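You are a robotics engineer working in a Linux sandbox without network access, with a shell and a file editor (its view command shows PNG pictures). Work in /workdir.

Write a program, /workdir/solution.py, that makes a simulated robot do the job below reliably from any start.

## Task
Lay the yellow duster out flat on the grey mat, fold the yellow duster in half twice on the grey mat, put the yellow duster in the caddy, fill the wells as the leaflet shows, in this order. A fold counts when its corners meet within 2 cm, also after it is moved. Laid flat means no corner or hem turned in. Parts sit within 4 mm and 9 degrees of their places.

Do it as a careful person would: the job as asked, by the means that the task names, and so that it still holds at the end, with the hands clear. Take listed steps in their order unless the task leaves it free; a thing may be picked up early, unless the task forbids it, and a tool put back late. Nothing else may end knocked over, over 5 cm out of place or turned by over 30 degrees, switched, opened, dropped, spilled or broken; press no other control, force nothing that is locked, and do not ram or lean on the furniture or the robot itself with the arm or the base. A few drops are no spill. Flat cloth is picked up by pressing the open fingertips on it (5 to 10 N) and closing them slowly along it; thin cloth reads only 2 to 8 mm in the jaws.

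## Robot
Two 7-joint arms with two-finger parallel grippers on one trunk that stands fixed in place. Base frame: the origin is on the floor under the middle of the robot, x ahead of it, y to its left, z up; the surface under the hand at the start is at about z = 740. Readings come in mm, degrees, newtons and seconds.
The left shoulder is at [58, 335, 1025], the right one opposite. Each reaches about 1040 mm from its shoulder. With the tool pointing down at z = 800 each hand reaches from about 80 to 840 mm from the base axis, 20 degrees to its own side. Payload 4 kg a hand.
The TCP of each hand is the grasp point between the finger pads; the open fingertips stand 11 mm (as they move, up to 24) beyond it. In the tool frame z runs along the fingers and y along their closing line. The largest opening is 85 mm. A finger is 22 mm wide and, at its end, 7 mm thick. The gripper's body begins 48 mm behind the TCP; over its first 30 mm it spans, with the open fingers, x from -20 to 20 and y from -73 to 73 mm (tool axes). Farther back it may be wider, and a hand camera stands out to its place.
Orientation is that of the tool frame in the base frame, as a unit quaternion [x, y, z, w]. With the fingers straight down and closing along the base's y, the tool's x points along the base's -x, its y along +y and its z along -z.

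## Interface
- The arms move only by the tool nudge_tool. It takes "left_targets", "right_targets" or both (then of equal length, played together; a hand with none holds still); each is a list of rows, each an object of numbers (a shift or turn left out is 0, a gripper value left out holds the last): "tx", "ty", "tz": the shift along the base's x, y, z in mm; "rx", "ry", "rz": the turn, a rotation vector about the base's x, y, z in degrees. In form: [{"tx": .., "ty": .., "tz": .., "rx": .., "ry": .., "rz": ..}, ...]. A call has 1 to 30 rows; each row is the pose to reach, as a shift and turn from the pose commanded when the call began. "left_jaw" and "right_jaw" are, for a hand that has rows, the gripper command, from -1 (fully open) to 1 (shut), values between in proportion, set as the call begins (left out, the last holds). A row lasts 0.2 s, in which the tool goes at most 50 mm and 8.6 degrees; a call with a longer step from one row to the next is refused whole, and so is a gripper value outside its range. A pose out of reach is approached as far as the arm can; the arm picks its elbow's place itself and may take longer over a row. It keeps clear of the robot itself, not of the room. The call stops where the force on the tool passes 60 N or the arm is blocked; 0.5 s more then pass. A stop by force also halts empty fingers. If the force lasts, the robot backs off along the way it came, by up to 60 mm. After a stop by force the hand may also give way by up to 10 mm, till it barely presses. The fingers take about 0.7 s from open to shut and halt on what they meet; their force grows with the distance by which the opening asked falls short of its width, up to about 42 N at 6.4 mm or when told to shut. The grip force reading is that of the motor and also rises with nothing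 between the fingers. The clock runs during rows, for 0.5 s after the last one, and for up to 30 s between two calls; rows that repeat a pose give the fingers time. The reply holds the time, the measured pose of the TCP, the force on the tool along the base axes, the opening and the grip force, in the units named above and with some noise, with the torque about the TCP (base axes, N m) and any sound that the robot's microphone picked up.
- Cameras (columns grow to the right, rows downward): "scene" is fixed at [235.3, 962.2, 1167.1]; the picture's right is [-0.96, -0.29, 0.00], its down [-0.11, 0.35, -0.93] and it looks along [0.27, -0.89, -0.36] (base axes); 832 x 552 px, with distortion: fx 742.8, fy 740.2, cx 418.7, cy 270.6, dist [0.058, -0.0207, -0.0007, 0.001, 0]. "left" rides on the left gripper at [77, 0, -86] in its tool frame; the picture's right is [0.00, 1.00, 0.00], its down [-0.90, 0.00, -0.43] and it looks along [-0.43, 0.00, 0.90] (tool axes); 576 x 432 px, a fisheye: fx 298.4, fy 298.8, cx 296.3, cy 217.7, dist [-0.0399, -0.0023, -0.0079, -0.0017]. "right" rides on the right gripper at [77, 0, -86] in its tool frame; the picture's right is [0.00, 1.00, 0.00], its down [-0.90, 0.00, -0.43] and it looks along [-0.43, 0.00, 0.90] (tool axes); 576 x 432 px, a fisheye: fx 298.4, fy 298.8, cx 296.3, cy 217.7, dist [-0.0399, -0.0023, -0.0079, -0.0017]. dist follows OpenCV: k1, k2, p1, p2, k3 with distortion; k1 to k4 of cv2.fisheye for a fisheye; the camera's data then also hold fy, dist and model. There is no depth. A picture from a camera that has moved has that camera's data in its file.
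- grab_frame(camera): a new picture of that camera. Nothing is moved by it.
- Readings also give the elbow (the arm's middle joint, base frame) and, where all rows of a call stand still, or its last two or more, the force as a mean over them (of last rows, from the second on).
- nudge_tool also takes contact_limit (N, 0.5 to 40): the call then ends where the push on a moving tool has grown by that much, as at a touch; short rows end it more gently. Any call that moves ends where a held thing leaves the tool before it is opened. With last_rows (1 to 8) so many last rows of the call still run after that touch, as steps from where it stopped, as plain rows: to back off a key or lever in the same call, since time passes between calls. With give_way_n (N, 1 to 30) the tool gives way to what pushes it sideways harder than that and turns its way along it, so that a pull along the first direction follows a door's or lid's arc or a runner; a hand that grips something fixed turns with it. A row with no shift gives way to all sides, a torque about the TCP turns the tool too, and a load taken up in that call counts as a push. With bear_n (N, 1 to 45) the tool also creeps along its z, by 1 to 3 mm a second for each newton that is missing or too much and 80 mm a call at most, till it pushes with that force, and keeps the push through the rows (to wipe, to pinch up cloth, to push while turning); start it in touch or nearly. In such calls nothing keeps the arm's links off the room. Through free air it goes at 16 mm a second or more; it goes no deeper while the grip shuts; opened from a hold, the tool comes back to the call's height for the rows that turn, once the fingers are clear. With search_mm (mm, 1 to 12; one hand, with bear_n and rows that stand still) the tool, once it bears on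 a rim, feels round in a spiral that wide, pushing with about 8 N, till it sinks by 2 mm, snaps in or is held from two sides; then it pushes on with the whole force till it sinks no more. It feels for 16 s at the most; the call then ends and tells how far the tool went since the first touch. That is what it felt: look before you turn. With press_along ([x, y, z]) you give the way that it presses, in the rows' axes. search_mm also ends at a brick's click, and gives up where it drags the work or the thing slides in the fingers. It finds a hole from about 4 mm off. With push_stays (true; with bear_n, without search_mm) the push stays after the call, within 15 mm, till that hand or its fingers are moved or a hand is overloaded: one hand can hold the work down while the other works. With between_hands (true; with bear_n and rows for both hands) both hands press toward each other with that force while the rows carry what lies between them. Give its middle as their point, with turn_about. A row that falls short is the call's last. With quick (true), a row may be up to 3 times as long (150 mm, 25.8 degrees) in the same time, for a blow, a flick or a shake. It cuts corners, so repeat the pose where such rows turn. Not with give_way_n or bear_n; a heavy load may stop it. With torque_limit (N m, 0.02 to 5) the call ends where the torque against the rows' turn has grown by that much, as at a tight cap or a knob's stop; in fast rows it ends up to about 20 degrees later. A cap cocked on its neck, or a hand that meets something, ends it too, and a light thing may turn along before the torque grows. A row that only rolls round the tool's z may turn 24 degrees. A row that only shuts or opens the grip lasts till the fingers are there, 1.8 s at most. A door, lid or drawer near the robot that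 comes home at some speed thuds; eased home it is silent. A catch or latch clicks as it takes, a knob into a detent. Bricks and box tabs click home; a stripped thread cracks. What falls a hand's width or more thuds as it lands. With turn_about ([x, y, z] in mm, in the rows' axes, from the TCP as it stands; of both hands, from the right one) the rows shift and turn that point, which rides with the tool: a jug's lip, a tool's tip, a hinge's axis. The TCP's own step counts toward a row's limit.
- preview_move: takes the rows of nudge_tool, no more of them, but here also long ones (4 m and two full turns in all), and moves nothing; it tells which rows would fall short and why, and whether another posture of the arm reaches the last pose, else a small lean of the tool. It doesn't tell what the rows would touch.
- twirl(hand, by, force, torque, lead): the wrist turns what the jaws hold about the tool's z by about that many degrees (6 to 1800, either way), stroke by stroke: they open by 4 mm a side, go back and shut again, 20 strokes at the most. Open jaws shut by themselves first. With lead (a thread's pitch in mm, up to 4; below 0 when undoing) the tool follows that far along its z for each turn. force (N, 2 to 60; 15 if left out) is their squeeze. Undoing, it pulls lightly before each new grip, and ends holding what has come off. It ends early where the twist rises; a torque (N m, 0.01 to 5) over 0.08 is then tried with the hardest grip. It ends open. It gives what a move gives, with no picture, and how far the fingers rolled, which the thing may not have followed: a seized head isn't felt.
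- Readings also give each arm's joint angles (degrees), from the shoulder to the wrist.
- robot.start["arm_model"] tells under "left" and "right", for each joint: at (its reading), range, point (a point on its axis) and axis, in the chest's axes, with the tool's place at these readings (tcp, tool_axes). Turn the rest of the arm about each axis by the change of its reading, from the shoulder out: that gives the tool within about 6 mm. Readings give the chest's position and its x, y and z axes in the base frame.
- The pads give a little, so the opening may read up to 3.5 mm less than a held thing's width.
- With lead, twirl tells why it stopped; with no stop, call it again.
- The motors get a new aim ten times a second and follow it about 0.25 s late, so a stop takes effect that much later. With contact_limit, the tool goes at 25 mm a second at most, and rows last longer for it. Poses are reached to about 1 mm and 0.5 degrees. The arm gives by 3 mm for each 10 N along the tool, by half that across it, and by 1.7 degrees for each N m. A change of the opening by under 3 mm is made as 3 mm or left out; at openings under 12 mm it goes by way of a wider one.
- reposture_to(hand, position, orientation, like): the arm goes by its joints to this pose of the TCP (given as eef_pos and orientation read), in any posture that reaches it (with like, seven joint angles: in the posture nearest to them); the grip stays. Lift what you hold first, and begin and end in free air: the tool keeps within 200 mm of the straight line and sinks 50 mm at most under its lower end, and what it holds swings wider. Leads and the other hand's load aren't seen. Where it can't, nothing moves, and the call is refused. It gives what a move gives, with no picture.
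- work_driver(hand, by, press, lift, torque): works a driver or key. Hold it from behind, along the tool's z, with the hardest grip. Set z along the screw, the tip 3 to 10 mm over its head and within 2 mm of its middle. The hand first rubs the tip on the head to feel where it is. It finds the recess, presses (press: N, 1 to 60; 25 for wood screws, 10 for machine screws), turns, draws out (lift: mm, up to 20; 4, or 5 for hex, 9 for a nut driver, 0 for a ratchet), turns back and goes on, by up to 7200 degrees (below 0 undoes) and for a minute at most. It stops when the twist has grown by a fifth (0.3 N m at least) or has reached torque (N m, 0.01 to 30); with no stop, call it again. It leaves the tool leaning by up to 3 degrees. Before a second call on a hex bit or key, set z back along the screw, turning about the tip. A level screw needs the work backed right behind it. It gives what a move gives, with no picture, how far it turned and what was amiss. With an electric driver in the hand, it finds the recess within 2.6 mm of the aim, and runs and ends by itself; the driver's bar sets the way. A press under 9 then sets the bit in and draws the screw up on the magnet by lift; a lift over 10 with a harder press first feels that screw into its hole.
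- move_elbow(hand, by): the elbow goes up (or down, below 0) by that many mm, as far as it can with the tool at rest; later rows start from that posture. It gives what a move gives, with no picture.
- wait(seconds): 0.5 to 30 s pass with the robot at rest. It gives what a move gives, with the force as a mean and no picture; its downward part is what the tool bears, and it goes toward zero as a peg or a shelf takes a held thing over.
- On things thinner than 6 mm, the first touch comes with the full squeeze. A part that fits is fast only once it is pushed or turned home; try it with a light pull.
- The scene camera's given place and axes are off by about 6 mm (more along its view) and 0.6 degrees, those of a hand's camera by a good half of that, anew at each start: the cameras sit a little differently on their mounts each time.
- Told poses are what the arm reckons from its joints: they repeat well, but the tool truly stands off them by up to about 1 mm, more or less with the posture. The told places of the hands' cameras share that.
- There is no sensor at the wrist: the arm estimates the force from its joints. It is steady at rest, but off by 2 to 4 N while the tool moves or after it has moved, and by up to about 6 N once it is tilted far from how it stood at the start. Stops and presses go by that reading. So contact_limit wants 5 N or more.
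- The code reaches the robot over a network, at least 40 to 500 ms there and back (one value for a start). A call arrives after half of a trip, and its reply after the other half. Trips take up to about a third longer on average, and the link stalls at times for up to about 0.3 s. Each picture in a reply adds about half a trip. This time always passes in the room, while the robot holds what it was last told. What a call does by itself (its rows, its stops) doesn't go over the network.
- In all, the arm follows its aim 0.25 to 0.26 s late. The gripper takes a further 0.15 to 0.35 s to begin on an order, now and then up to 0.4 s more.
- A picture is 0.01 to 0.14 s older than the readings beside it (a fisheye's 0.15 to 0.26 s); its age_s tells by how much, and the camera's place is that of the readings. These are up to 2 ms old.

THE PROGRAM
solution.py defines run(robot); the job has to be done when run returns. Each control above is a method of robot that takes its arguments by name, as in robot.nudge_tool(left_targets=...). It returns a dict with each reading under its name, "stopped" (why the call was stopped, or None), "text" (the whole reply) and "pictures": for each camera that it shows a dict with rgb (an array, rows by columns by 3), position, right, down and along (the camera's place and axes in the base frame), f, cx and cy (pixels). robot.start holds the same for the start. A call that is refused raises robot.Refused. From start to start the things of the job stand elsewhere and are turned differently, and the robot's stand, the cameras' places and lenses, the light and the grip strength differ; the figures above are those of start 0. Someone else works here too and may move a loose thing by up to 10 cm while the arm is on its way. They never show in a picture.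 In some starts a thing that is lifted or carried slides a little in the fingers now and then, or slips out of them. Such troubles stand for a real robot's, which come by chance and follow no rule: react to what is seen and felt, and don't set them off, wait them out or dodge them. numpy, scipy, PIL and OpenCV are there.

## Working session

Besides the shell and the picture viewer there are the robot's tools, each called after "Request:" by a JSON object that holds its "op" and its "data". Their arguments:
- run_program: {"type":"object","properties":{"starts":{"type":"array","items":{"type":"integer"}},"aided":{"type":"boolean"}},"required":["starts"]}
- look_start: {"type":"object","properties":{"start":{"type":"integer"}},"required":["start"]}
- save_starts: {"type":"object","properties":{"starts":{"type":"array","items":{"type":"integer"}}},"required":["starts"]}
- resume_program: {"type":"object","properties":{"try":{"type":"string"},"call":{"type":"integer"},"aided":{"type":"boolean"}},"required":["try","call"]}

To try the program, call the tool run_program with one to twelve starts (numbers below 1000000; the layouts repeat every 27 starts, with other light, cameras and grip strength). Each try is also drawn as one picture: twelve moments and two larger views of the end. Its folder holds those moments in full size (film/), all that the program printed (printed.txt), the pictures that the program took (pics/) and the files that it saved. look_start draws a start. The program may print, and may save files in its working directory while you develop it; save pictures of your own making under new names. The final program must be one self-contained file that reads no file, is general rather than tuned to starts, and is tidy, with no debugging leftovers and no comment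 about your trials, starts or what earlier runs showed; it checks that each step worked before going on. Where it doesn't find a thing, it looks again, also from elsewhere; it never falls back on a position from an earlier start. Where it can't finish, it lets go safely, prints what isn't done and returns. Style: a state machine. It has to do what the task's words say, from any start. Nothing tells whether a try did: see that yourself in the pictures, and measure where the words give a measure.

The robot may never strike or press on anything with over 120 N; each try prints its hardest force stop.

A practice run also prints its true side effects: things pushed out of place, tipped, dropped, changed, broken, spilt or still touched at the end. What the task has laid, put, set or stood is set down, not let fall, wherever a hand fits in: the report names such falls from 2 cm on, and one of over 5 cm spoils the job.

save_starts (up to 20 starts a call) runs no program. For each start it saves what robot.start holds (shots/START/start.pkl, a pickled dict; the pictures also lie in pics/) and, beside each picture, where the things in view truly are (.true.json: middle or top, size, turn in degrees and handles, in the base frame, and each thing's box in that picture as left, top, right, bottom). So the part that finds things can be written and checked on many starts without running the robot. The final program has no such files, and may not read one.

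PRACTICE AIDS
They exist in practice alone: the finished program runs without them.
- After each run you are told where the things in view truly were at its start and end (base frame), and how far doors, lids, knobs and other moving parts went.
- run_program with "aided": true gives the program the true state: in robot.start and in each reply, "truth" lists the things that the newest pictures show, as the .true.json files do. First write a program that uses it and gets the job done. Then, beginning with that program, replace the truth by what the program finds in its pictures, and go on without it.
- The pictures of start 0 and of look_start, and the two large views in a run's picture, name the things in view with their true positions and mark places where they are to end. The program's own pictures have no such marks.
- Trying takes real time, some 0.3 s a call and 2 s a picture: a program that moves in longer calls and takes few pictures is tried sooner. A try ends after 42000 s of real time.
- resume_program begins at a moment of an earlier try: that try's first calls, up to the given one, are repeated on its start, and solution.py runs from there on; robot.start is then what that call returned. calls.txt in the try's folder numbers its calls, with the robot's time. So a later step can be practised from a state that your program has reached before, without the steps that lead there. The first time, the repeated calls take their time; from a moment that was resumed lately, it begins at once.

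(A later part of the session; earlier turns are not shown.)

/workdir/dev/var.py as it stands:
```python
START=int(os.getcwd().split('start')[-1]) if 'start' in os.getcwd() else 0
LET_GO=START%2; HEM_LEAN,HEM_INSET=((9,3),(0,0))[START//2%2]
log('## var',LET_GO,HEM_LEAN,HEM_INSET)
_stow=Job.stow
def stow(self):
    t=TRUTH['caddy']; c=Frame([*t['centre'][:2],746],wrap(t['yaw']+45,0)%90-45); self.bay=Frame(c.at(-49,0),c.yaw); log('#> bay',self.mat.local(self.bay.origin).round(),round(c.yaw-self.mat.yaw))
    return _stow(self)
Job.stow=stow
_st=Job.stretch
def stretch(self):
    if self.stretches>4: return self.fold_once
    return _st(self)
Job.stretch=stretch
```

```bash
cd /workdir && python build.py dev/log.py dev/var.py && cat src/c_mat.py src/d_duster.py && cat st.sh lg.sh dev/_v.py sv.py dev/survey.py
```

```text
# ---------------------------------------------------------------- seeing the mat

MAT_HALF, MAT_SEEN_HALF, MAT_Z = 180.0, 179.3, TABLE_Z + 4
SIDES = np.array([[1.0, 0, 0], [0, 1, 0], [-1, 0, 0], [0, -1, 0]])


def is_table(tint):
    return (tint[..., 0] < -0.27) & (np.abs(tint[..., 1] + 0.05) < 0.14)


def is_mat(tint):
    return (np.abs(tint[..., 0] + 0.05) < 0.11) & (tint[..., 1] > 0.03)


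def is_yellow(tint):
    return (tint[..., 1] < -0.33) & (np.abs(tint[..., 0] - 0.15) < 0.2)


def grid(frame, xs, ys, z=0.0):
    return frame.world(np.stack(np.meshgrid(xs, ys, [z], indexing="ij"), -1)[:, :, 0])


def find_edges(view, points, normals, inside, outside, reach):
    """Search along the normals for a change from one tint to another.

    Returns which points have such an edge, and the pixels of these edges.
    """
    steps = np.arange(-reach - 6, reach + 6.1, 0.5)
    rgb, tint, clear = view.sample(points[:, None] + normals[:, None] * steps[:, None], view.rgb, view.tint, view.clear)
    inner, outer = inside(tint) & (clear > 0.99), outside(tint) & (clear > 0.99)
    found, places = np.zeros(len(points), bool), []
    for i in range(len(points)):
        match = np.convolve(inner[i], np.r_[np.zeros(17), np.ones(8)], "valid") * np.convolve(outer[i], np.r_[np.ones(8), np.zeros(17)], "valid")
        if match.max() < 56:
            continue
        best = np.flatnonzero(match == match.max())
        k = int(np.median(best[np.abs(best - best[np.abs(best - len(match) / 2).argmin()]) < 12])) + 12
        before, after = rgb[i, k - 12:k - 7].mean(0), rgb[i, k + 8:k + 13].mean(0)
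        share = (rgb[i, k - 7:k + 8] - after) @ (before - after) / max((before - after) @ (before - after), 1.0)
        found[i] = True
        places.append(points[i] + normals[i] * (steps[k - 7] - 0.25 + 0.5 * np.clip(share, -0.15, 1.15).sum()))
    return found, view.project(np.reshape(places, (-1, 3)))


def guess_mat(views):
    """The best place for a grey square with green table around it, or None."""
    best, cell = (0.45, None), 5.0
    xs, ys = np.arange(100, 1000, cell), np.arange(-600, 500, cell)
    for yaw in range(-44, 45, 4):
        frame = Frame([0, 0, MAT_Z], yaw)
        grey, green = np.zeros((2, len(xs), len(ys)), np.float32)
        for view in views:
            tint, clear = view.sample(grid(frame, xs, ys), view.tint, view.clear)
            grey, green = np.maximum(grey, is_mat(tint) * clear), np.maximum(green, is_table(tint) * clear)
        size = int(2 * MAT_HALF / cell) + 1
        inner, outer = ((size + k, size + k) for k in (-2, 6))
        ring = cv2.boxFilter(green, -1, outer, normalize=False) - cv2.boxFilter(green, -1, (size, size), normalize=False)
        score = (cv2.blur(grey - 3 * green, inner) + 2 * ring / (outer[0] ** 2 - size ** 2)) / 3
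        i, j = np.unravel_index(score.argmax(), score.shape)
        if score[i, j] > best[0]:
            best = score[i, j], Frame(frame.at(xs[i], ys[j]), yaw)
    return best[1]


def mat_edges(view, mat, reach):
    """The mat's outline in the view: pixels, their height, and the outward direction in the mat's frame."""
    along = np.linspace(-165, 165, 23)
    sides = np.repeat(SIDES, len(along), 0)
    points = sides * MAT_HALF + np.cross(UP, sides) * np.tile(along, 4)[:, None]
    points[sides @ mat.local(view.placed()[0]) > MAT_HALF, 2] = TABLE_Z - MAT_Z
    found, pixels = find_edges(view, mat.world(points), sides @ mat.axes, is_mat, is_table, reach)
    return pixels, points[found, 2] + MAT_Z, sides[found]


def pad_edges(view):
    """The borders of the open fingers' dark pads: pixels, and for each a point, the way and the inward side in the tool frame."""
    lines = [([x, y, z], UP, [-np.sign(x), 0, 0]) for x in (13.5, -10.2) for y in (-42.25, 42.25) for z in range(4, -21, -6)]
    lines += [([x, y, 10.2], SIDES[0], -UP) for x in range(-4, 9, 3) for y in (-42.25, 42.25)]
    points, ways, inward = (np.array(part, float) for part in zip(*lines))
    pixels, ahead, within = (view.project(view.pose[0] + (points + by) @ view.pose[1].T) for by in (0, ways, inward))
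    along = unit(ahead - pixels)
    across = along[:, ::-1] * [1, -1]
    across *= np.sign(((pixels - within) * across).sum(1))[:, None]
    steps, grey = np.arange(-9, 9.1, 0.25), view.rgb.mean(2)
    profiles = sum(cv2.remap(grey, np.float32((pixels + k * along)[:, None] + across[:, None] * steps[:, None]), None, cv2.INTER_LINEAR)
                   for k in range(-3, 4)) / 7
    slope = gaussian_filter1d(profiles, 3, axis=1, order=1)
    peaks = (slope[:, 1:-1] > np.maximum(slope[:, :-2], 1.0)) & (slope[:, 1:-1] >= slope[:, 2:])
    pixels += across * steps[peaks.argmax(1) + 1, None]
    return [part[peaks.any(1)] for part in (pixels, points, ways, inward)]


def pad_gaps(view, edges, mount):
    pixels, points, ways, inward = edges
    place, rays = view.rays(pixels, mount)
    normals = unit(np.cross(rays @ view.pose[1], ways))
    return ((points - (place - view.pose[0]) @ view.pose[1]) * normals).sum(1) * np.sign((normals * inward).sum(1))


def robust(gaps):
    """Residuals in which outliers count for little."""
    return gaps / (1 + gaps ** 2) ** 0.4


def fit_mat(views, mat, cameras=()):
    """Fit the mat's frame to its outline in the views; with it the given cameras' mounts, from views with open fingers."""
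    spread = np.tile([2.5, 2.5, 4.0, 0.25, 0.25, 0.25], len(cameras))
    for reach, with_pads in ((16, False), (5, True)):
        edges = [mat_edges(view, mat, reach) for view in views]
        pads = [(view, pad_edges(view)) for view in views if with_pads and view.camera in cameras]
        counts = (np.concatenate([edge[2] for edge in edges]) @ SIDES.T > 0.5).sum(0)
        if min(counts[0] + counts[2], counts[1] + counts[3]) < 6:
            raise Setback("the mat's edges are not in view")

        def misfit(x):
            frame, mounts = Frame([x[0], x[1], MAT_Z], x[2]), dict(zip(cameras, x[3:].reshape(-1, 6)))
            gaps = [3 * pad_gaps(view, pad, mounts[view.camera]) for view, pad in pads]
            for view, (pixels, z, sides) in zip(views, edges):
                points = view.ground(pixels, z, mounts.get(view.camera))
                gaps.append(((frame.local(points) * sides).sum(1) - MAT_SEEN_HALF) * 400 / norm(points - view.told_place))
            return np.r_[robust(np.concatenate(gaps)), x[3:] / spread]

        x = least_squares(misfit, np.concatenate([mat.origin[:2], [mat.yaw]] + [camera.mount for camera in cameras])).x
        mat = Frame([x[0], x[1], MAT_Z], x[2])
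        for camera, mount in zip(cameras, x[3:].reshape(-1, 6)):
            camera.mount = mount
    return mat
# ---------------------------------------------------------------- seeing the duster

DUSTER = 302.0


class Patch:
    """The largest yellow patch on a level of a frame, seen from above. Its points are in that frame."""

    def __init__(self, views, frame, xs, ys, z=1.0):
        xs, ys = np.arange(*xs, 1.0), np.arange(*ys, 1.0)
        cells = grid(frame, xs, ys, z)
        yellow, known = np.zeros((2, len(xs), len(ys)), bool)
        for view in views:
            tint, clear = view.sample(cells, view.tint, view.clear)
            yellow |= is_yellow(tint) & (clear > 0.99) & ~known
            known |= clear > 0.99
        known[[0, -1]] = known[:, [0, -1]] = False
        solid = cv2.morphologyEx(np.uint8(yellow), cv2.MORPH_OPEN, np.ones((3, 3), np.uint8))
        contours = cv2.findContours(solid, cv2.RETR_EXTERNAL, cv2.CHAIN_APPROX_NONE)[0]
        contour = max(contours, key=cv2.contourArea, default=None)
        if contour is None or cv2.contourArea(contour) < 1500:
            raise Setback("the duster is not in view")
        j, i = contour[:, 0].T
        self.frame, self.area = frame, cv2.contourArea(contour)
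        self.outline = np.c_[xs[i], ys[j], np.full(len(i), z)]
        self.is_edge = cv2.erode(np.uint8(known), np.ones((5, 5), np.uint8))[i, j] > 0
        self.edge = self.outline[self.is_edge]
        centre, size, angle = cv2.minAreaRect(np.float32(self.outline[:, :2]))
        self.centre, self.yaw = np.array([*centre, z]), wrap(2 * 2 * angle) / 4
        self.size = np.ptp(self.outline @ toward(self.yaw)), np.ptp(self.outline @ toward(self.yaw + 90))

    def corner(self, angle):
        """The corner that points toward the angle, or None where it is hidden."""
        way = toward(angle)
        tip = (self.outline @ way).argmax()
        if not self.is_edge[norm(self.outline - self.outline[tip]) < 6].all():
            return None
        return self.outline[tip] + 1.5 * way

    def corners(self, yaw=None):
        """Far right, far left, near left and near right."""
        yaw = self.yaw if yaw is None else yaw
        return [self.corner(yaw + angle) for angle in (-45, 45, 135, 225)]

    def extent(self, angle, low, high):
        """How far the edge lies toward the angle, in the band from low to high across it."""
        along, across = self.outline @ toward(angle), self.outline @ np.abs(toward(angle + 90))
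        ends = []
        for middle in np.arange(low, high + 1, 2.0):
            band = np.flatnonzero(np.abs(across - middle) < 1)
            if len(band) and self.is_edge[band[along[band].argmax()]]:
                ends.append(along[band].max() + 0.5)
        if len(ends) < 3:
            raise Setback("an edge of the duster is hidden")
        return float(np.median(ends))

    def span(self, angle, low, high):
        return self.extent(angle, low, high) + self.extent(angle + 180, low, high)

    def hollows(self, corners):
        """For the side after each corner, how far the outline falls back behind the line to the next corner."""
        depths = []
        for first, second in zip(corners, np.roll(corners, -1, 0)):
            x, y, _ = Frame(first, heading(second - first)).local(self.edge).T
            beside = (x > 20) & (x < norm(second - first) - 20) & (y < np.minimum(x, norm(second - first) - x))
            depths.append(np.percentile(y[beside], 95) if beside.any() else 0.0)
        return np.array(depths)
#!/bin/bash
# states of each start of a run
for d in $(ls -d runs/$1_start* | sort -V); do s=${d##*start}; echo "== $s ($((s%27)))"; grep -E "${2:-^(## (check|end|fold|lay)|!!)}" $d/log.txt | cut -c1-${3:-150}; done
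#!/bin/bash
# lg.sh RUN START FROM-regex : compact log
sed -n "/$3/,\$p" runs/$1_start$2/log.txt | sed -E 's/ q\[[^]]*\]//g; s/nudge //; s/, /,/g' | cut -c1-${4:-150}
from sv import *
def topview(f,xs=(-260,220),ys=(-260,220),z=1,s=1.0,truth=True):
    import os
    v=loadv(f); m=loadmat(os.path.dirname(f))
    X=np.arange(xs[1],xs[0],-s); Y=np.arange(ys[1],ys[0],-s)
    im,=v.sample(grid(m,X,Y,z),v.rgb); im=np.ascontiguousarray(np.clip(im,0,255).astype(np.uint8))
    if truth and 'yellow duster' in v.truth:
        for k,c in enumerate(m.local(v.truth['yellow duster']['own_corners'])):
            p=(int((ys[1]-c[1])/s),int((xs[1]-c[0])/s)); cv2.circle(im,p,2,(255,0,0),-1); cv2.putText(im,str(k),(p[0]+3,p[1]-3),0,0.4,(255,0,0))
    return im
import re
def after(run,start,state,k=0):
    """first view file after the k-th entry of a state"""
    d=f'runs/{run}_start{start}'; L=open(d+'/log.txt').read().split('\n')
    idx=[i for i,l in enumerate(L) if l.startswith('## '+state+' ')]
    if not idx or k>=len(idx): return None
    for l in L[idx[k]:]:
        m=re.match(r'(\d+) look (\w)',l)
        if m and glob.glob(f'{d}/view{int(m[1]):03d}{m[2]}.pkl'): return f'{d}/view{int(m[1]):03d}{m[2]}.pkl'
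def starts(run): return sorted(int(d.split('start')[1]) for d in glob.glob(f'runs/{run}_start*'))
import glob,pickle,cv2,numpy as np
from lib import *
from mont import montage
np.set_printoptions(precision=2,suppress=True,linewidth=170)
def surveys(): return sorted(glob.glob('/workdir/runs/*/survey.pkl'),key=lambda f:int(f.split('start')[1].split('/')[0])%27)
def load(f):
    d=pickle.load(open(f,'rb')); mounts={h:Camera() for h in HANDS}; views=[]
    for e in d['log']:
        p=dict(e['picture']); p['rgb']=cv2.imdecode(p['rgb'],1)
        v=View(p,mounts[e['hand']],e['pose'],e['opening']); v.tag=e['tag']; v.hand=e['hand']; views.append(v)
    for h in HANDS: mounts[h].balance([v for v in views if v.hand==h])
    return int(f.split('start')[1].split('/')[0]),views,d['truth'],mounts
def tframe(T,name='grey mat',z=744):
    t=T[name]; return Frame([*t['centre'][:2],z],wrap(t['yaw']+90))
def show(ims,cols,scale=1,labels=None): cv2.imwrite('/workdir/v/a.png',montage([np.clip(i[...,::-1] if i.ndim==3 else i,0,255).astype(np.uint8) for i in ims],cols,scale,labels))
def loadv(f):
    e=pickle.load(open(f,'rb')); c=Camera(); c.mount=e['mount']; c.gains=e['gains']; p=dict(e['picture']); p['rgb']=cv2.imdecode(p['rgb'],1)
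    v=View(p,c,e['pose'],e['opening']); v.truth=e['truth']; v.hand=e['hand']; return v
def loadmat(d):
    s=pickle.load(open(d+'/state.pkl','rb')); return Frame(*s['mat'])
import pickle, time
def run(robot):
    rig=Rig(robot); T={}
    def note(r):
        for t in r.get('truth') or []: T[t['name']+('_top' if 'top' in t else '')]=t
    note(robot.start); log=[]
    def look(h,tag):
        time.sleep(.5); r=robot.grab_frame(camera=h); note(r); p=dict(r['pictures'][h]); p['rgb']=cv2.imencode('.png',p['rgb'])[1]
        log.append(dict(tag=tag,hand=h,picture=p,pose=rig.pose(h),opening=rig.opening(h),joints=rig.reading[h+'_joint angles']))
    for h in HANDS:
        p=dict(robot.start['pictures'][h]); p['rgb']=cv2.imencode('.png',p['rgb'])[1]
        log.append(dict(tag='start',hand=h,picture=p,pose=rig.pose(h),opening=rig.opening(h),joints=rig.reading[h+'_joint angles']))
    M=np.array(T['grey mat_top']['top']); C=np.array(T['caddy']['centre']); D=np.array(T['yellow duster']['centre'])
    V=rig.viewpoint
    def go(**g):
        s=rig.move(g,unwind=True,step=45,swing=8)
        if s: print('!',s,[(h,rig.reading[h+'_joint angles']) for h in g])
    t=rig.reading['time']
    rig.repose(LEFT,V(LEFT,C,110,330)); t1=rig.reading['time']; look(LEFT,'caddy')
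    rig.repose(RIGHT,V(RIGHT,M,180,400)); t2=rig.reading['time']; look(RIGHT,'mat')
    ey=np.array([0,1.,0]); ex=np.array([1.,0,0])
    go(left=V(LEFT,C+[-90,205,20],90,300,15*ey),right=V(RIGHT,M+[0,-60,0],290,350)); look(LEFT,'b1'); look(RIGHT,'mat')
    go(left=V(LEFT,C+[110,205,20],90,300,15*ey),right=V(RIGHT,D,290,400)); look(LEFT,'b2'); look(RIGHT,'duster')
    go(left=V(LEFT,C+[110,205,20],270,300,-15*ey),right=(np.array([420,-400,1000.]),attitude(180))); look(LEFT,'b3')
    go(left=V(LEFT,C+[-90,205,20],270,300,-15*ey)); look(LEFT,'b4')
    go(left=V(LEFT,C+[100,0,15],270,200)); look(LEFT,'wells')
    go(left=V(LEFT,M,250,400)); look(LEFT,'mat')
    go(left=V(LEFT,M+[0,40,0],135,330)); look(LEFT,'mat')
    go(left=V(LEFT,M,10,400)); look(LEFT,'mat')
    if 0:
        go(left=V(LEFT,M,90,200))
        for w in (70,55,40,25,10,0):
            rig.hold([LEFT],{LEFT:w},4); look(LEFT,'jaw')
        r=robot.preview_move(left_targets=[dict(tx=100),dict(tx=600),dict(tx=100,rz=-170)]); open('preview.txt','w').write(repr(r))
    #print('repose %.0f %.0f total %.0f'%(t1-t,t2-t1,rig.reading['time']))
    pickle.dump(dict(log=log,truth=T),open('survey.pkl','wb'))
```

Request:
{"op": "run_program", "data": {"starts": [190,191,192,193,194,195,196,197], "aided": true}}

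```text
start 190: the program ran to its end; ended at 266 s after 124 calls; force stops 0; side effects: none; picture: runs/078_start190/film.png
truly, at the start (base frame, mm): yellow duster middle [610.0, -315.0, 741.0], its own corners [[812.0, -406.0, 741.0], [704.0, -124.0, 742.0], [419.0, -227.0, 741.0], [527.0, -496.0, 724.0]], 100% lying open; grey mat top [445.0, -8.0, 744.0], turned -94.0 degrees; caddy top [381.0, 320.0, 746.0], turned -90.0 degrees; caddy middle [430.0, 320.0, 755.0], turned -90.0 degrees; silver paint bottle middle [367.0, 637.0, 755.0], turned 178.0 degrees; gold paint bottle middle [548.0, 549.0, 783.0], turned -95.0 degrees; black paint bottle middle [460.0, 585.0, 783.0], turned 9.0 degrees; white glue bottle middle [543.0, 485.0, 792.0], turned -95.0 degrees; red paint dauber middle [366.0, 445.0, 766.0], turned -9.0 degrees; blue paint dauber middle [396.0, 503.0, 776.0], turned 39.0 degrees; green paint dauber middle [268.0, 599.0, 751.0], turned 86.0 degrees; orange paint dauber middle [386.0, 562.0, 776.0], turned -119.0 degrees; grey mat middle [445.0, -8.0, 742.0], turned -94.0 degrees; bottle board middle [441.0, 526.0, 743.0], turned -95.0 degrees; caddy leaflet middle [762.0, 305.0, 873.0], turned -89.0 degrees
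truly, at the end (base frame, mm): yellow duster middle [374.0, 289.0, 761.0], its own corners [[445.0, 240.0, 763.0], [443.0, 256.0, 746.0], [276.0, 163.0, 765.0], [436.0, 205.0, 753.0]], 32% lying open; grey mat top [445.0, -8.0, 744.0], turned -94.0 degrees; caddy top [381.0, 320.0, 746.0], turned -90.0 degrees; caddy middle [430.0, 320.0, 755.0], turned -90.0 degrees; silver paint bottle middle [367.0, 637.0, 755.0], turned 178.0 degrees; gold paint bottle middle [548.0, 549.0, 783.0], turned -95.0 degrees; black paint bottle middle [460.0, 585.0, 783.0], turned 9.0 degrees; white glue bottle middle [543.0, 485.0, 792.0], turned -95.0 degrees; red paint dauber middle [366.0, 445.0, 766.0], turned -9.0 degrees; blue paint dauber middle [396.0, 503.0, 776.0], turned 39.0 degrees; green paint dauber middle [268.0, 599.0, 751.0], turned 86.0 degrees; orange paint dauber middle [386.0, 562.0, 776.0], turned -119.0 degrees; bottle board middle [441.0, 526.0, 743.0], turned -95.0 degrees; grey mat middle [445.0, -8.0, 742.0], turned -94.0 degrees; caddy leaflet middle [762.0, 305.0, 873.0], turned -89.0 degrees

start 191: the program ran to its end; ended at 153 s after 57 calls; force stops 0; side effects: none; picture: runs/078_start191/film.png
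truly, at the start (base frame, mm): yellow duster middle [649.0, -411.0, 741.0], its own corners [[855.0, -490.0, 741.0], [731.0, -215.0, 745.0], [453.0, -335.0, 741.0], [577.0, -594.0, 723.0]], 100% lying open; grey mat top [545.0, -109.0, 744.0], turned -89.0 degrees; caddy top [459.0, 209.0, 746.0], turned -90.0 degrees; caddy middle [508.0, 209.0, 755.0], turned -90.0 degrees; silver paint bottle middle [592.0, 531.0, 755.0], turned -2.0 degrees; gold paint bottle middle [659.0, 533.0, 755.0], turned -1.0 degrees; black paint bottle middle [522.0, 456.0, 783.0], turned 90.0 degrees; white glue bottle middle [667.0, 365.0, 792.0], turned -117.0 degrees; red paint dauber middle [717.0, 472.0, 751.0], turned -79.0 degrees; blue paint dauber middle [469.0, 439.0, 776.0], turned 22.0 degrees; green paint dauber middle [434.0, 388.0, 776.0], turned -89.0 degrees; orange paint dauber middle [363.0, 394.0, 751.0], turned -85.0 degrees; grey mat middle [545.0, -109.0, 742.0], turned -89.0 degrees; bottle board middle [538.0, 422.0, 743.0], turned -89.0 degrees; caddy leaflet middle [854.0, 225.0, 873.0], turned -89.0 degrees
truly, at the end (base frame, mm): yellow duster middle [541.0, -124.0, 745.0], its own corners [[703.0, -274.0, 745.0], [687.0, 25.0, 748.0], [391.0, 17.0, 753.0], [401.0, -281.0, 745.0]], 100% lying open; grey mat top [545.0, -109.0, 744.0], turned -89.0 degrees; caddy top [459.0, 209.0, 746.0], turned -90.0 degrees; caddy middle [508.0, 209.0, 755.0], turned -90.0 degrees; silver paint bottle middle [592.0, 531.0, 755.0], turned -2.0 degrees; gold paint bottle middle [659.0, 533.0, 755.0], turned -1.0 degrees; black paint bottle middle [522.0, 456.0, 783.0], turned 90.0 degrees; white glue bottle middle [667.0, 365.0, 792.0], turned -117.0 degrees;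 red paint dauber middle [717.0, 472.0, 751.0], turned -79.0 degrees; blue paint dauber middle [469.0, 439.0, 776.0], turned 22.0 degrees; green paint dauber middle [434.0, 388.0, 776.0], turned -89.0 degrees; orange paint dauber middle [363.0, 394.0, 751.0], turned -85.0 degrees; grey mat middle [545.0, -109.0, 742.0], turned -89.0 degrees
check_flat: a corner of the duster is hidden

start 192: the program ran to its end; ended at 255 s after 127 calls; force stops 0; side effects: none; picture: runs/078_start192/film.png
truly, at the start (base frame, mm): yellow duster middle [668.0, -354.0, 741.0], its own corners [[882.0, -410.0, 741.0], [727.0, -150.0, 742.0], [465.0, -300.0, 741.0], [616.0, -549.0, 727.0]], 100% lying open; grey mat top [488.0, -52.0, 744.0], turned -92.0 degrees; caddy top [438.0, 261.0, 746.0], turned -87.0 degrees; caddy middle [487.0, 264.0, 755.0], turned -87.0 degrees; silver paint bottle middle [381.0, 506.0, 783.0], turned -108.0 degrees; gold paint bottle middle [593.0, 572.0, 755.0], turned 179.0 degrees; black paint bottle middle [662.0, 438.0, 755.0], turned 93.0 degrees; white glue bottle middle [572.0, 455.0, 792.0], turned -84.0 degrees; red paint dauber middle [290.0, 506.0, 751.0], turned -89.0 degrees; blue paint dauber middle [506.0, 497.0, 776.0], turned -174.0 degrees; green paint dauber middle [305.0, 419.0, 751.0], turned 90.0 degrees; orange paint dauber middle [528.0, 586.0, 751.0], turned 178.0 degrees; bottle board middle [480.0, 470.0, 743.0], turned -90.0 degrees; grey mat middle [488.0, -52.0, 742.0], turned -92.0 degrees; caddy leaflet middle [822.0, 271.0, 873.0], turned -100.0 degrees
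truly, at the end (base frame, mm): yellow duster middle [433.0, 234.0, 763.0], its own corners [[521.0, 194.0, 762.0], [504.0, 182.0, 746.0], [417.0, 125.0, 765.0], [372.0, 137.0, 762.0]], 26% lying open; grey mat top [488.0, -52.0, 744.0], turned -92.0 degrees; caddy top [438.0, 261.0, 746.0], turned -87.0 degrees; caddy middle [487.0, 264.0, 755.0], turned -87.0 degrees; silver paint bottle middle [381.0, 506.0, 783.0], turned -108.0 degrees; gold paint bottle middle [593.0, 572.0, 755.0], turned 179.0 degrees; black paint bottle middle [662.0, 438.0, 755.0], turned 93.0 degrees; white glue bottle middle [572.0, 455.0, 792.0], turned -84.0 degrees; red paint dauber middle [290.0, 506.0, 751.0], turned -89.0 degrees; blue paint dauber middle [506.0, 497.0, 776.0], turned -174.0 degrees; green paint dauber middle [305.0, 419.0, 751.0], turned 90.0 degrees; orange paint dauber middle [528.0, 586.0, 751.0], turned 178.0 degrees; bottle board middle [480.0, 470.0, 743.0], turned -90.0 degrees; grey mat middle [488.0, -52.0, 742.0], turned -92.0 degrees; caddy leaflet middle [822.0, 271.0, 873.0], turned -100.0 degrees

start 193: the program ran to its end; ended at 297 s after 142 calls; force stops 0; side effects: none; picture: runs/078_start193/film.png
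truly, at the start (base frame, mm): yellow duster middle [841.0, -373.0, 740.0], its own corners [[994.0, -533.0, 741.0], [1001.0, -231.0, 742.0], [698.0, -218.0, 741.0], [691.0, -520.0, 741.0]], 100% lying open; grey mat top [635.0, -36.0, 744.0], turned -90.0 degrees; caddy top [581.0, 270.0, 746.0], turned -90.0 degrees; caddy middle [630.0, 270.0, 755.0], turned -90.0 degrees; silver paint bottle middle [824.0, 425.0, 755.0], turned 91.0 degrees; gold paint bottle middle [724.0, 511.0, 783.0], turned 77.0 degrees; black paint bottle middle [653.0, 533.0, 783.0], turned -126.0 degrees; white glue bottle middle [486.0, 496.0, 792.0], turned 146.0 degrees; red paint dauber middle [534.0, 386.0, 770.0], turned 103.0 degrees; blue paint dauber middle [526.0, 446.0, 776.0], turned 13.0 degrees; green paint dauber middle [452.0, 444.0, 751.0], turned -96.0 degrees; orange paint dauber middle [694.0, 387.0, 770.0], turned 22.0 degrees; grey mat middle [635.0, -36.0, 742.0], turned -90.0 degrees; bottle board middle [630.0, 470.0, 743.0], turned -90.0 degrees
truly, at the end (base frame, mm): yellow duster middle [571.0, 244.0, 764.0], its own corners [[635.0, 245.0, 747.0], [623.0, 182.0, 747.0], [544.0, 137.0, 751.0], [528.0, 132.0, 756.0]], 27% lying open; grey mat top [636.0, -36.0, 744.0], turned -90.0 degrees; caddy top [581.0, 270.0, 746.0], turned -90.0 degrees; caddy middle [630.0, 270.0, 755.0], turned -90.0 degrees; silver paint bottle middle [824.0, 425.0, 755.0], turned 91.0 degrees; gold paint bottle middle [724.0, 511.0, 783.0], turned 77.0 degrees; black paint bottle middle [653.0, 533.0, 783.0], turned -126.0 degrees; white glue bottle middle [486.0, 496.0, 792.0], turned 146.0 degrees; red paint dauber middle [534.0, 386.0, 770.0], turned 103.0 degrees;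 blue paint dauber middle [526.0, 446.0, 776.0], turned 13.0 degrees; green paint dauber middle [452.0, 444.0, 751.0], turned -96.0 degrees; orange paint dauber middle [694.0, 387.0, 770.0], turned 22.0 degrees; bottle board middle [630.0, 470.0, 743.0], turned -90.0 degrees; grey mat middle [636.0, -36.0, 742.0], turned -90.0 degrees; caddy leaflet middle [950.0, 232.0, 873.0], turned -93.0 degrees

start 194: the program ran to its end; ended at 115 s after 48 calls; force stops 0; side effects: none; picture: runs/078_start194/film.png
truly, at the start (base frame, mm): yellow duster middle [663.0, -317.0, 741.0], its own corners [[849.0, -437.0, 741.0], [784.0, -142.0, 742.0], [486.0, -201.0, 741.0], [551.0, -496.0, 737.0]], 100% lying open; grey mat top [533.0, -8.0, 744.0], turned -90.0 degrees; caddy top [499.0, 313.0, 746.0], turned -87.0 degrees; caddy middle [548.0, 316.0, 755.0], turned -87.0 degrees; silver paint bottle middle [499.0, 631.0, 755.0], turned -2.0 degrees; gold paint bottle middle [613.0, 535.0, 783.0], turned -123.0 degrees; black paint bottle middle [568.0, 466.0, 783.0], turned 18.0 degrees; white glue bottle middle [656.0, 466.0, 792.0], turned 77.0 degrees; red paint dauber middle [564.0, 521.0, 776.0], turned 51.0 degrees; blue paint dauber middle [422.0, 580.0, 776.0], turned 170.0 degrees; green paint dauber middle [491.0, 473.0, 776.0], turned 153.0 degrees; orange paint dauber middle [350.0, 482.0, 751.0], turned -84.0 degrees; grey mat middle [533.0, -8.0, 742.0], turned -90.0 degrees; bottle board middle [530.0, 520.0, 743.0], turned -90.0 degrees; caddy leaflet middle [830.0, 340.0, 873.0], turned -90.0 degrees
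truly, at the end (base frame, mm): yellow duster middle [528.0, -19.0, 745.0], its own corners [[687.0, -171.0, 745.0], [677.0, 129.0, 747.0], [377.0, 126.0, 751.0], [385.0, -175.0, 745.0]], 100% lying open; grey mat top [533.0, -8.0, 744.0], turned -90.0 degrees; caddy top [499.0, 313.0, 746.0], turned -87.0 degrees; caddy middle [548.0, 316.0, 755.0], turned -87.0 degrees; silver paint bottle middle [499.0, 631.0, 755.0], turned -2.0 degrees; gold paint bottle middle [613.0, 535.0, 783.0], turned -123.0 degrees; black paint bottle middle [568.0, 466.0, 783.0], turned 18.0 degrees; white glue bottle middle [656.0, 466.0, 792.0], turned 77.0 degrees; red paint dauber middle [564.0, 521.0, 776.0], turned 51.0 degrees; blue paint dauber middle [422.0, 580.0, 776.0], turned 170.0 degrees; green paint dauber middle [491.0, 473.0, 776.0], turned 153.0 degrees; orange paint dauber middle [350.0, 482.0, 751.0], turned -84.0 degrees; grey mat middle [533.0, -8.0, 742.0], turned -90.0 degrees
check_flat: a corner of the duster is hidden

start 195: the program ran to its end; ended at 135 s after 49 calls; force stops 0; side effects: none; picture: runs/078_start195/film.png
truly, at the start (base frame, mm): yellow duster middle [724.0, -471.0, 740.0], its own corners [[910.0, -591.0, 741.0], [846.0, -295.0, 742.0], [548.0, -355.0, 741.0], [613.0, -649.0, 736.0]], 100% lying open; grey mat top [541.0, -152.0, 744.0], turned -86.0 degrees; caddy top [467.0, 170.0, 746.0], turned -92.0 degrees; caddy middle [516.0, 169.0, 755.0], turned -92.0 degrees; silver paint bottle middle [371.0, 411.0, 755.0], turned -93.0 degrees; gold paint bottle middle [651.0, 418.0, 783.0], turned -175.0 degrees; black paint bottle middle [549.0, 432.0, 783.0], turned -51.0 degrees; white glue bottle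 middle [650.0, 322.0, 792.0], turned 84.0 degrees; red paint dauber middle [376.0, 324.0, 751.0], turned -91.0 degrees; blue paint dauber middle [602.0, 330.0, 776.0], turned 96.0 degrees; green paint dauber middle [472.0, 345.0, 776.0], turned 34.0 degrees; orange paint dauber middle [459.0, 411.0, 776.0], turned 13.0 degrees; bottle board middle [560.0, 376.0, 743.0], turned -93.0 degrees; grey mat middle [541.0, -152.0, 742.0], turned -86.0 degrees; caddy leaflet middle [874.0, 186.0, 873.0], turned -94.0 degrees
truly, at the end (base frame, mm): yellow duster middle [537.0, -164.0, 745.0], its own corners [[706.0, -306.0, 745.0], [672.0, -10.0, 746.0], [380.0, -30.0, 754.0], [405.0, -327.0, 745.0]], 100% lying open; grey mat top [541.0, -152.0, 744.0], turned -86.0 degrees; caddy top [467.0, 170.0, 746.0], turned -92.0 degrees; caddy middle [516.0, 169.0, 755.0], turned -92.0 degrees; silver paint bottle middle [371.0, 411.0, 755.0], turned -93.0 degrees; gold paint bottle middle [651.0, 418.0, 783.0], turned -175.0 degrees; black paint bottle middle [549.0, 432.0, 783.0], turned -51.0 degrees; white glue bottle middle [650.0, 322.0, 792.0], turned 84.0 degrees; red paint dauber middle [376.0, 324.0, 751.0], turned -91.0 degrees; blue paint dauber middle [602.0, 330.0, 776.0], turned 96.0 degrees; green paint dauber middle [472.0, 345.0, 776.0], turned 34.0 degrees; orange paint dauber middle [459.0, 411.0, 776.0], turned 13.0 degrees; grey mat middle [541.0, -152.0, 742.0], turned -86.0 degrees
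check_flat: a corner of the duster is hidden

start 196: the program ran to its end; ended at 262 s after 135 calls; force stops 0; side effects: none; picture: runs/078_start196/film.png
truly, at the start (base frame, mm): yellow duster middle [687.0, -351.0, 741.0], its own corners [[878.0, -463.0, 741.0], [801.0, -171.0, 742.0], [506.0, -242.0, 741.0], [583.0, -535.0, 740.0]], 100% lying open; grey mat top [482.0, -50.0, 744.0], turned -92.0 degrees; caddy top [436.0, 276.0, 746.0], turned -91.0 degrees; caddy middle [485.0, 275.0, 755.0], turned -91.0 degrees; silver paint bottle middle [515.0, 438.0, 783.0], turned -90.0 degrees; gold paint bottle middle [584.0, 473.0, 783.0], turned -134.0 degrees; black paint bottle middle [481.0, 582.0, 755.0], turned -178.0 degrees; white glue bottle middle [464.0, 429.0, 792.0], turned 159.0 degrees; red paint dauber middle [337.0, 417.0, 776.0], turned -123.0 degrees; blue paint dauber middle [340.0, 508.0, 776.0], turned 118.0 degrees; green paint dauber middle [662.0, 419.0, 751.0], turned 90.0 degrees; orange paint dauber middle [402.0, 527.0, 776.0], turned 140.0 degrees; grey mat middle [482.0, -50.0, 742.0], turned -92.0 degrees; bottle board middle [480.0, 470.0, 743.0], turned -90.0 degrees; caddy leaflet middle [795.0, 301.0, 873.0], turned -88.0 degrees
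truly, at the end (base frame, mm): yellow duster middle [421.0, 239.0, 760.0], its own corners [[510.0, 206.0, 747.0], [493.0, 222.0, 746.0], [399.0, 132.0, 745.0], [497.0, 125.0, 745.0]], 38% lying open; grey mat top [482.0, -50.0, 744.0], turned -92.0 degrees; caddy top [436.0, 276.0, 746.0], turned -91.0 degrees; caddy middle [485.0, 275.0, 755.0], turned -91.0 degrees; silver paint bottle middle [515.0, 438.0, 783.0], turned -90.0 degrees; gold paint bottle middle [584.0, 473.0, 783.0], turned -134.0 degrees; black paint bottle middle [481.0, 582.0, 755.0], turned -178.0 degrees; white glue bottle middle [464.0, 429.0, 792.0], turned 159.0 degrees; red paint dauber middle [337.0, 417.0, 776.0], turned -123.0 degrees; blue paint dauber middle [340.0, 508.0, 776.0], turned 118.0 degrees; green paint dauber middle [662.0, 419.0, 751.0], turned 90.0 degrees; orange paint dauber middle [402.0, 527.0, 776.0], turned 140.0 degrees; bottle board middle [480.0, 470.0, 743.0], turned -90.0 degrees; caddy leaflet middle [795.0, 301.0, 873.0], turned -88.0 degrees; grey mat middle [482.0, -50.0, 742.0], turned -92.0 degrees

start 197: the program ran to its end; ended at 210 s after 106 calls; force stops 0; side effects: sk cloth is still touched; picture: runs/078_start197/film.png
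truly, at the start (base frame, mm): yellow duster middle [806.0, -322.0, 741.0], its own corners [[1006.0, -413.0, 741.0], [899.0, -130.0, 742.0], [618.0, -243.0, 741.0], [726.0, -499.0, 765.0]], 100% lying open; grey mat top [632.0, -6.0, 744.0], turned -91.0 degrees; caddy top [561.0, 310.0, 746.0], turned -87.0 degrees; caddy middle [610.0, 313.0, 755.0], turned -87.0 degrees; silver paint bottle middle [665.0, 536.0, 783.0], turned -173.0 degrees; gold paint bottle middle [767.0, 496.0, 783.0], turned -158.0 degrees; black paint bottle middle [643.0, 587.0, 783.0], turned 135.0 degrees; white glue bottle middle [618.0, 492.0, 792.0], turned -92.0 degrees; red paint dauber middle [442.0, 541.0, 751.0], turned 89.0 degrees; blue paint dauber middle [574.0, 434.0, 751.0], turned -114.0 degrees; green paint dauber middle [720.0, 442.0, 766.0], turned -137.0 degrees; orange paint dauber middle [553.0, 528.0, 776.0], turned -152.0 degrees; grey mat middle [632.0, -6.0, 742.0], turned -91.0 degrees; bottle board middle [623.0, 524.0, 743.0], turned -87.0 degrees
truly, at the end (base frame, mm): yellow duster middle [538.0, -79.0, 804.0], its own corners [[630.0, -108.0, 748.0], [637.0, -91.0, 749.0], [544.0, 30.0, 745.0], [559.0, -129.0, 745.0]], 20% lying open; grey mat top [633.0, -6.0, 744.0], turned -91.0 degrees; caddy top [561.0, 310.0, 746.0], turned -87.0 degrees; caddy middle [610.0, 313.0, 755.0], turned -87.0 degrees; silver paint bottle middle [665.0, 536.0, 783.0], turned -173.0 degrees; gold paint bottle middle [767.0, 496.0, 783.0], turned -158.0 degrees; black paint bottle middle [643.0, 587.0, 783.0], turned 135.0 degrees; white glue bottle middle [618.0, 492.0, 792.0], turned -92.0 degrees; red paint dauber middle [442.0, 541.0, 751.0], turned 89.0 degrees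; blue paint dauber middle [574.0, 434.0, 751.0], turned -114.0 degrees; green paint dauber middle [720.0, 442.0, 766.0], turned -137.0 degrees; orange paint dauber middle [553.0, 528.0, 776.0], turned -152.0 degrees; grey mat middle [633.0, -6.0, 742.0], turned -91.0 degrees
fold_twice: a move with the duster was stopped: out of reach
```

```bash
cd /workdir && bash st.sh 078 '^(## (check|end|fold|stow|stretch)|!!|#>)' 130
```

```text
== 190 (1)
## check_flat 35 [[169, -106, 1], [148, 158, 1], [-128, 188, 22], [-135, -102, 1]] top 25 open 0.90
#> [271. 275. 270. 300.] [12. 10.  0.  3.] 0.816
## stretch 38 [[169, -106, 1], [148, 158, 1], [-128, 188, 22], [-135, -102, 1]] top 25 open 0.90
## check_flat 43 [[156, -167, 1], [143, 133, 3], [-154, 131, 7], [-148, -168, 1]] top 7 open 1.00
#> [297. 295. 296. 301.] [10.  5.  3.  7.] 0.941
## stretch 46 [[156, -167, 1], [143, 133, 3], [-154, 131, 7], [-148, -168, 1]] top 7 open 1.00
## check_flat 51 [[158, -155, 1], [152, 146, 3], [-150, 147, 4], [-145, -154, 1]] top 4 open 1.00
#> [298. 300. 299. 298.] [10.  4.  2.  8.] 0.948
## fold_once 54 [[158, -155, 1], [152, 146, 3], [-150, 147, 4], [-145, -154, 1]] top 4 open 1.00
#> pulls [0.9 2.3 5.2]
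## check_strip 78 [[4, -152, 1], [-6, 148, 3], [-15, 149, 1], [-9, -147, 1]] top 22 open 0.52
## fold_twice 81 [[4, -152, 1], [-6, 148, 3], [-15, 149, 1], [-9, -147, 1]] top 22 open 0.52
#> pulls [4.5]
## check_packet 104 [[-7, -82, 20], [-8, -70, 0], [-84, -23, 1], [-101, -114, 1]] top 43 open 0.28
#> bay [-84. 324.   2.] 4
## stow 107 [[-7, -82, 20], [-8, -70, 0], [-84, -23, 1], [-101, -114, 1]] top 43 open 0.28
## check_stowed 122 [[-15, 248, 19], [-18, 264, 2], [-179, 161, 21], [-22, 213, 9]] top 44 open 0.32
## end 124 [[-15, 248, 19], [-18, 264, 2], [-179, 161, 21], [-22, 213, 9]] top 44 open 0.32
== 191 (2)
## check_flat 46 [[168, -97, 1], [146, 162, 1], [-122, 173, 33], [-135, -99, 1]] top 33 open 0.86
#> [247. 279. 260. 302.] [14. 11.  0.  3.] 0.781
## stretch 49 [[168, -97, 1], [146, 162, 1], [-122, 173, 33], [-135, -99, 1]] top 33 open 0.86
## check_flat 54 [[154, -169, 1], [145, 131, 4], [-151, 129, 9], [-148, -169, 1]] top 9 open 1.00
!! check_flat a corner of the duster is hidden
## end 57 [[154, -169, 1], [145, 131, 4], [-151, 129, 9], [-148, -169, 1]] top 9 open 1.00
== 192 (3)
## check_flat 36 [[170, -106, 1], [150, 162, 1], [-135, 185, 19], [-133, -102, 1]] top 26 open 0.90
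#> [271. 298. 296. 299.] [12. 22. 10.  3.] 0.828
## stretch 39 [[170, -106, 1], [150, 162, 1], [-135, 185, 19], [-133, -102, 1]] top 26 open 0.90
## check_flat 44 [[155, -169, 1], [143, 130, 3], [-154, 130, 7], [-148, -171, 1]] top 7 open 1.00
#> [297. 298. 298. 300.] [10.  4.  4.  8.] 0.94
## stretch 47 [[155, -169, 1], [143, 130, 3], [-154, 130, 7], [-148, -171, 1]] top 7 open 1.00
## check_flat 52 [[161, -152, 1], [151, 149, 3], [-150, 147, 4], [-142, -154, 1]] top 4 open 1.00
#> [296. 299. 299. 301.] [12.  3.  2.  7.] 0.947
## fold_once 55 [[161, -152, 1], [151, 149, 3], [-150, 147, 4], [-142, -154, 1]] top 4 open 1.00
#> pulls [1.2 4.7]
## check_strip 78 [[3, -160, 1], [5, 141, 3], [-10, 145, 1], [-9, -143, 1]] top 15 open 0.53
## fold_twice 81 [[3, -160, 1], [5, 141, 3], [-10, 145, 1], [-9, -143, 1]] top 15 open 0.53
#> pulls [9.7]
## check_packet 107 [[8, -42, 2], [0, -40, 1], [-60, 6, 1], [-166, -83, 1]] top 33 open 0.32
#> bay [-62. 312.   2.] 5
## stow 110 [[8, -42, 2], [0, -40, 1], [-60, 6, 1], [-166, -83, 1]] top 33 open 0.32
## check_stowed 125 [[23, 248, 18], [7, 235, 2], [-78, 175, 21], [-123, 186, 18]] top 53 open 0.26
## end 127 [[23, 248, 18], [7, 235, 2], [-78, 175, 21], [-123, 186, 18]] top 53 open 0.26
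== 193 (4)
## check_flat 49 [[170, -102, 1], [143, 157, 1], [-129, 175, 20], [-134, -102, 1]] top 25 open 0.87
#> [251. 293. 283. 301.] [19. 25. 18.  3.] 0.789
## stretch 52 [[170, -102, 1], [143, 157, 1], [-129, 175, 20], [-134, -102, 1]] top 25 open 0.87
## check_flat 57 [[155, -166, 1], [141, 132, 11], [-151, 131, 11], [-147, -167, 1]] top 11 open 1.00
#> [298. 297. 299. 302.] [10.  6.  6.  7.] 0.943
## stretch 60 [[155, -166, 1], [141, 132, 11], [-151, 131, 11], [-147, -167, 1]] top 11 open 1.00
## check_flat 65 [[161, -154, 1], [152, 147, 3], [-149, 146, 4], [-142, -156, 1]] top 5 open 1.00
#> [297. 300. 300. 301.] [11.  3.  3.  8.] 0.949
## fold_once 68 [[161, -154, 1], [152, 147, 3], [-149, 146, 4], [-142, -156, 1]] top 5 open 1.00
#> pulls [-0.1  0.1  1.2  3.2]
## check_strip 94 [[4, -157, 21], [7, 141, 3], [-11, 150, 1], [-17, -141, 0]] top 21 open 0.53
## fold_twice 97 [[4, -157, 21], [7, 141, 3], [-11, 150, 1], [-17, -141, 0]] top 21 open 0.53
#> pulls [13.6]
## check_packet 122 [[9, -32, 1], [5, -24, 1], [-57, -27, 1], [-154, -112, 4]] top 31 open 0.33
#> bay [-52. 306.   2.] 0
## stow 125 [[9, -32, 1], [5, -24, 1], [-57, -27, 1], [-154, -112, 4]] top 31 open 0.33
## check_stowed 140 [[2, 281, 3], [-11, 218, 3], [-90, 173, 7], [-106, 168, 12]] top 52 open 0.27
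## end 142 [[2, 281, 3], [-11, 218, 3], [-90, 173, 7], [-106, 168, 12]] top 52 open 0.27
== 194 (5)
## check_flat 37 [[167, -108, 1], [149, 158, 1], [-132, 187, 23], [-137, -102, 1]] top 26 open 0.89
#> [271. 278. 272. 303.] [13. 13.  2.  4.] 0.816
## stretch 40 [[167, -108, 1], [149, 158, 1], [-132, 187, 23], [-137, -102, 1]] top 26 open 0.89
## check_flat 45 [[154, -165, 1], [145, 135, 3], [-155, 134, 7], [-148, -167, 1]] top 7 open 1.00
!! check_flat a corner of the duster is hidden
## end 48 [[154, -165, 1], [145, 135, 3], [-155, 134, 7], [-148, -167, 1]] top 7 open 1.00
== 195 (6)
## check_flat 38 [[167, -106, 1], [146, 146, 1], [-132, 182, 21], [-137, -100, 1]] top 28 open 0.88
#> [270. 294. 288. 301.] [12. 32. 18.  4.] 0.797
## stretch 41 [[167, -106, 1], [146, 146, 1], [-132, 182, 21], [-137, -100, 1]] top 28 open 0.88
## check_flat 46 [[154, -165, 1], [139, 133, 2], [-154, 131, 10], [-148, -167, 1]] top 10 open 1.00
!! check_flat a corner of the duster is hidden
## end 49 [[154, -165, 1], [139, 133, 2], [-154, 131, 10], [-148, -167, 1]] top 10 open 1.00
== 196 (7)
## check_flat 44 [[169, -106, 1], [150, 160, 1], [-131, 184, 24], [-135, -104, 1]] top 25 open 0.90
#> [271. 279. 275. 302.] [14. 13.  2.  4.] 0.815
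## stretch 47 [[169, -106, 1], [150, 160, 1], [-131, 184, 24], [-135, -104, 1]] top 25 open 0.90
## check_flat 52 [[154, -167, 1], [146, 133, 3], [-152, 132, 10], [-148, -167, 1]] top 10 open 1.00
#> [297. 299. 301. 300.] [10.  5.  4.  8.] 0.941
## stretch 55 [[154, -167, 1], [146, 133, 3], [-152, 132, 10], [-148, -167, 1]] top 10 open 1.00
## check_flat 61 [[162, -153, 1], [152, 148, 3], [-150, 145, 4], [-141, -157, 1]] top 4 open 1.00
#> [298. 299. 301. 301.] [11.  5.  2.  8.] 0.95
## fold_once 64 [[162, -153, 1], [152, 148, 3], [-150, 145, 4], [-141, -157, 1]] top 4 open 1.00
#> pulls [2.7 5.6]
## check_strip 87 [[4, -162, 1], [6, 138, 3], [-10, 146, 1], [-9, -151, 1]] top 16 open 0.53
## fold_twice 90 [[4, -162, 1], [6, 138, 3], [-10, 146, 1], [-9, -151, 1]] top 16 open 0.53
#> pulls [26.9]
## check_packet 115 [[13, -9, 1], [-8, 3, 1], [-106, 6, 1], [-85, -78, 1]] top 47 open 0.33
#> bay [-56. 325.   2.] 1
## stow 118 [[13, -9, 1], [-8, 3, 1], [-106, 6, 1], [-85, -78, 1]] top 47 open 0.33
## check_stowed 133 [[20, 257, 3], [2, 273, 2], [-89, 180, 1], [9, 176, 1]] top 40 open 0.38
## end 135 [[20, 257, 3], [2, 273, 2], [-89, 180, 1], [9, 176, 1]] top 40 open 0.38
== 197 (8)
## check_flat 42 [[168, -103, 1], [149, 148, 1], [-118, 177, 28], [-135, -99, 1]] top 28 open 0.90
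#> [267. 285. 287. 299.] [13. 18.  6.  3.] 0.798
## stretch 45 [[168, -103, 1], [149, 148, 1], [-118, 177, 28], [-135, -99, 1]] top 28 open 0.90
## check_flat 50 [[154, -163, 1], [137, 135, 3], [-156, 128, 15], [-146, -168, 1]] top 15 open 1.00
#> [296. 296. 297. 296.] [9. 3. 3. 7.] 0.939
## stretch 53 [[154, -163, 1], [137, 135, 3], [-156, 128, 15], [-146, -168, 1]] top 15 open 1.00
## check_flat 58 [[162, -150, 1], [151, 150, 3], [-150, 144, 5], [-137, -156, 1]] top 5 open 1.00
#> [297. 299. 299. 297.] [11.  3.  1.  7.] 0.945
## fold_once 61 [[162, -150, 1], [151, 150, 3], [-150, 144, 5], [-137, -156, 1]] top 5 open 1.00
#> pulls [1.  2.5 4.4]
## check_strip 86 [[3, -154, 1], [4, 146, 1], [-23, 150, 1], [-12, -142, 1]] top 16 open 0.52
## fold_twice 89 [[3, -154, 1], [4, 146, 1], [-23, 150, 1], [-12, -142, 1]] top 16 open 0.52
!! fold_twice a move with the duster was stopped: out of reach
## end 106 [[-1, -102, 4], [3, -91, 5], [-89, 34, 1], [-72, -124, 1]] top 149 open 0.20
```

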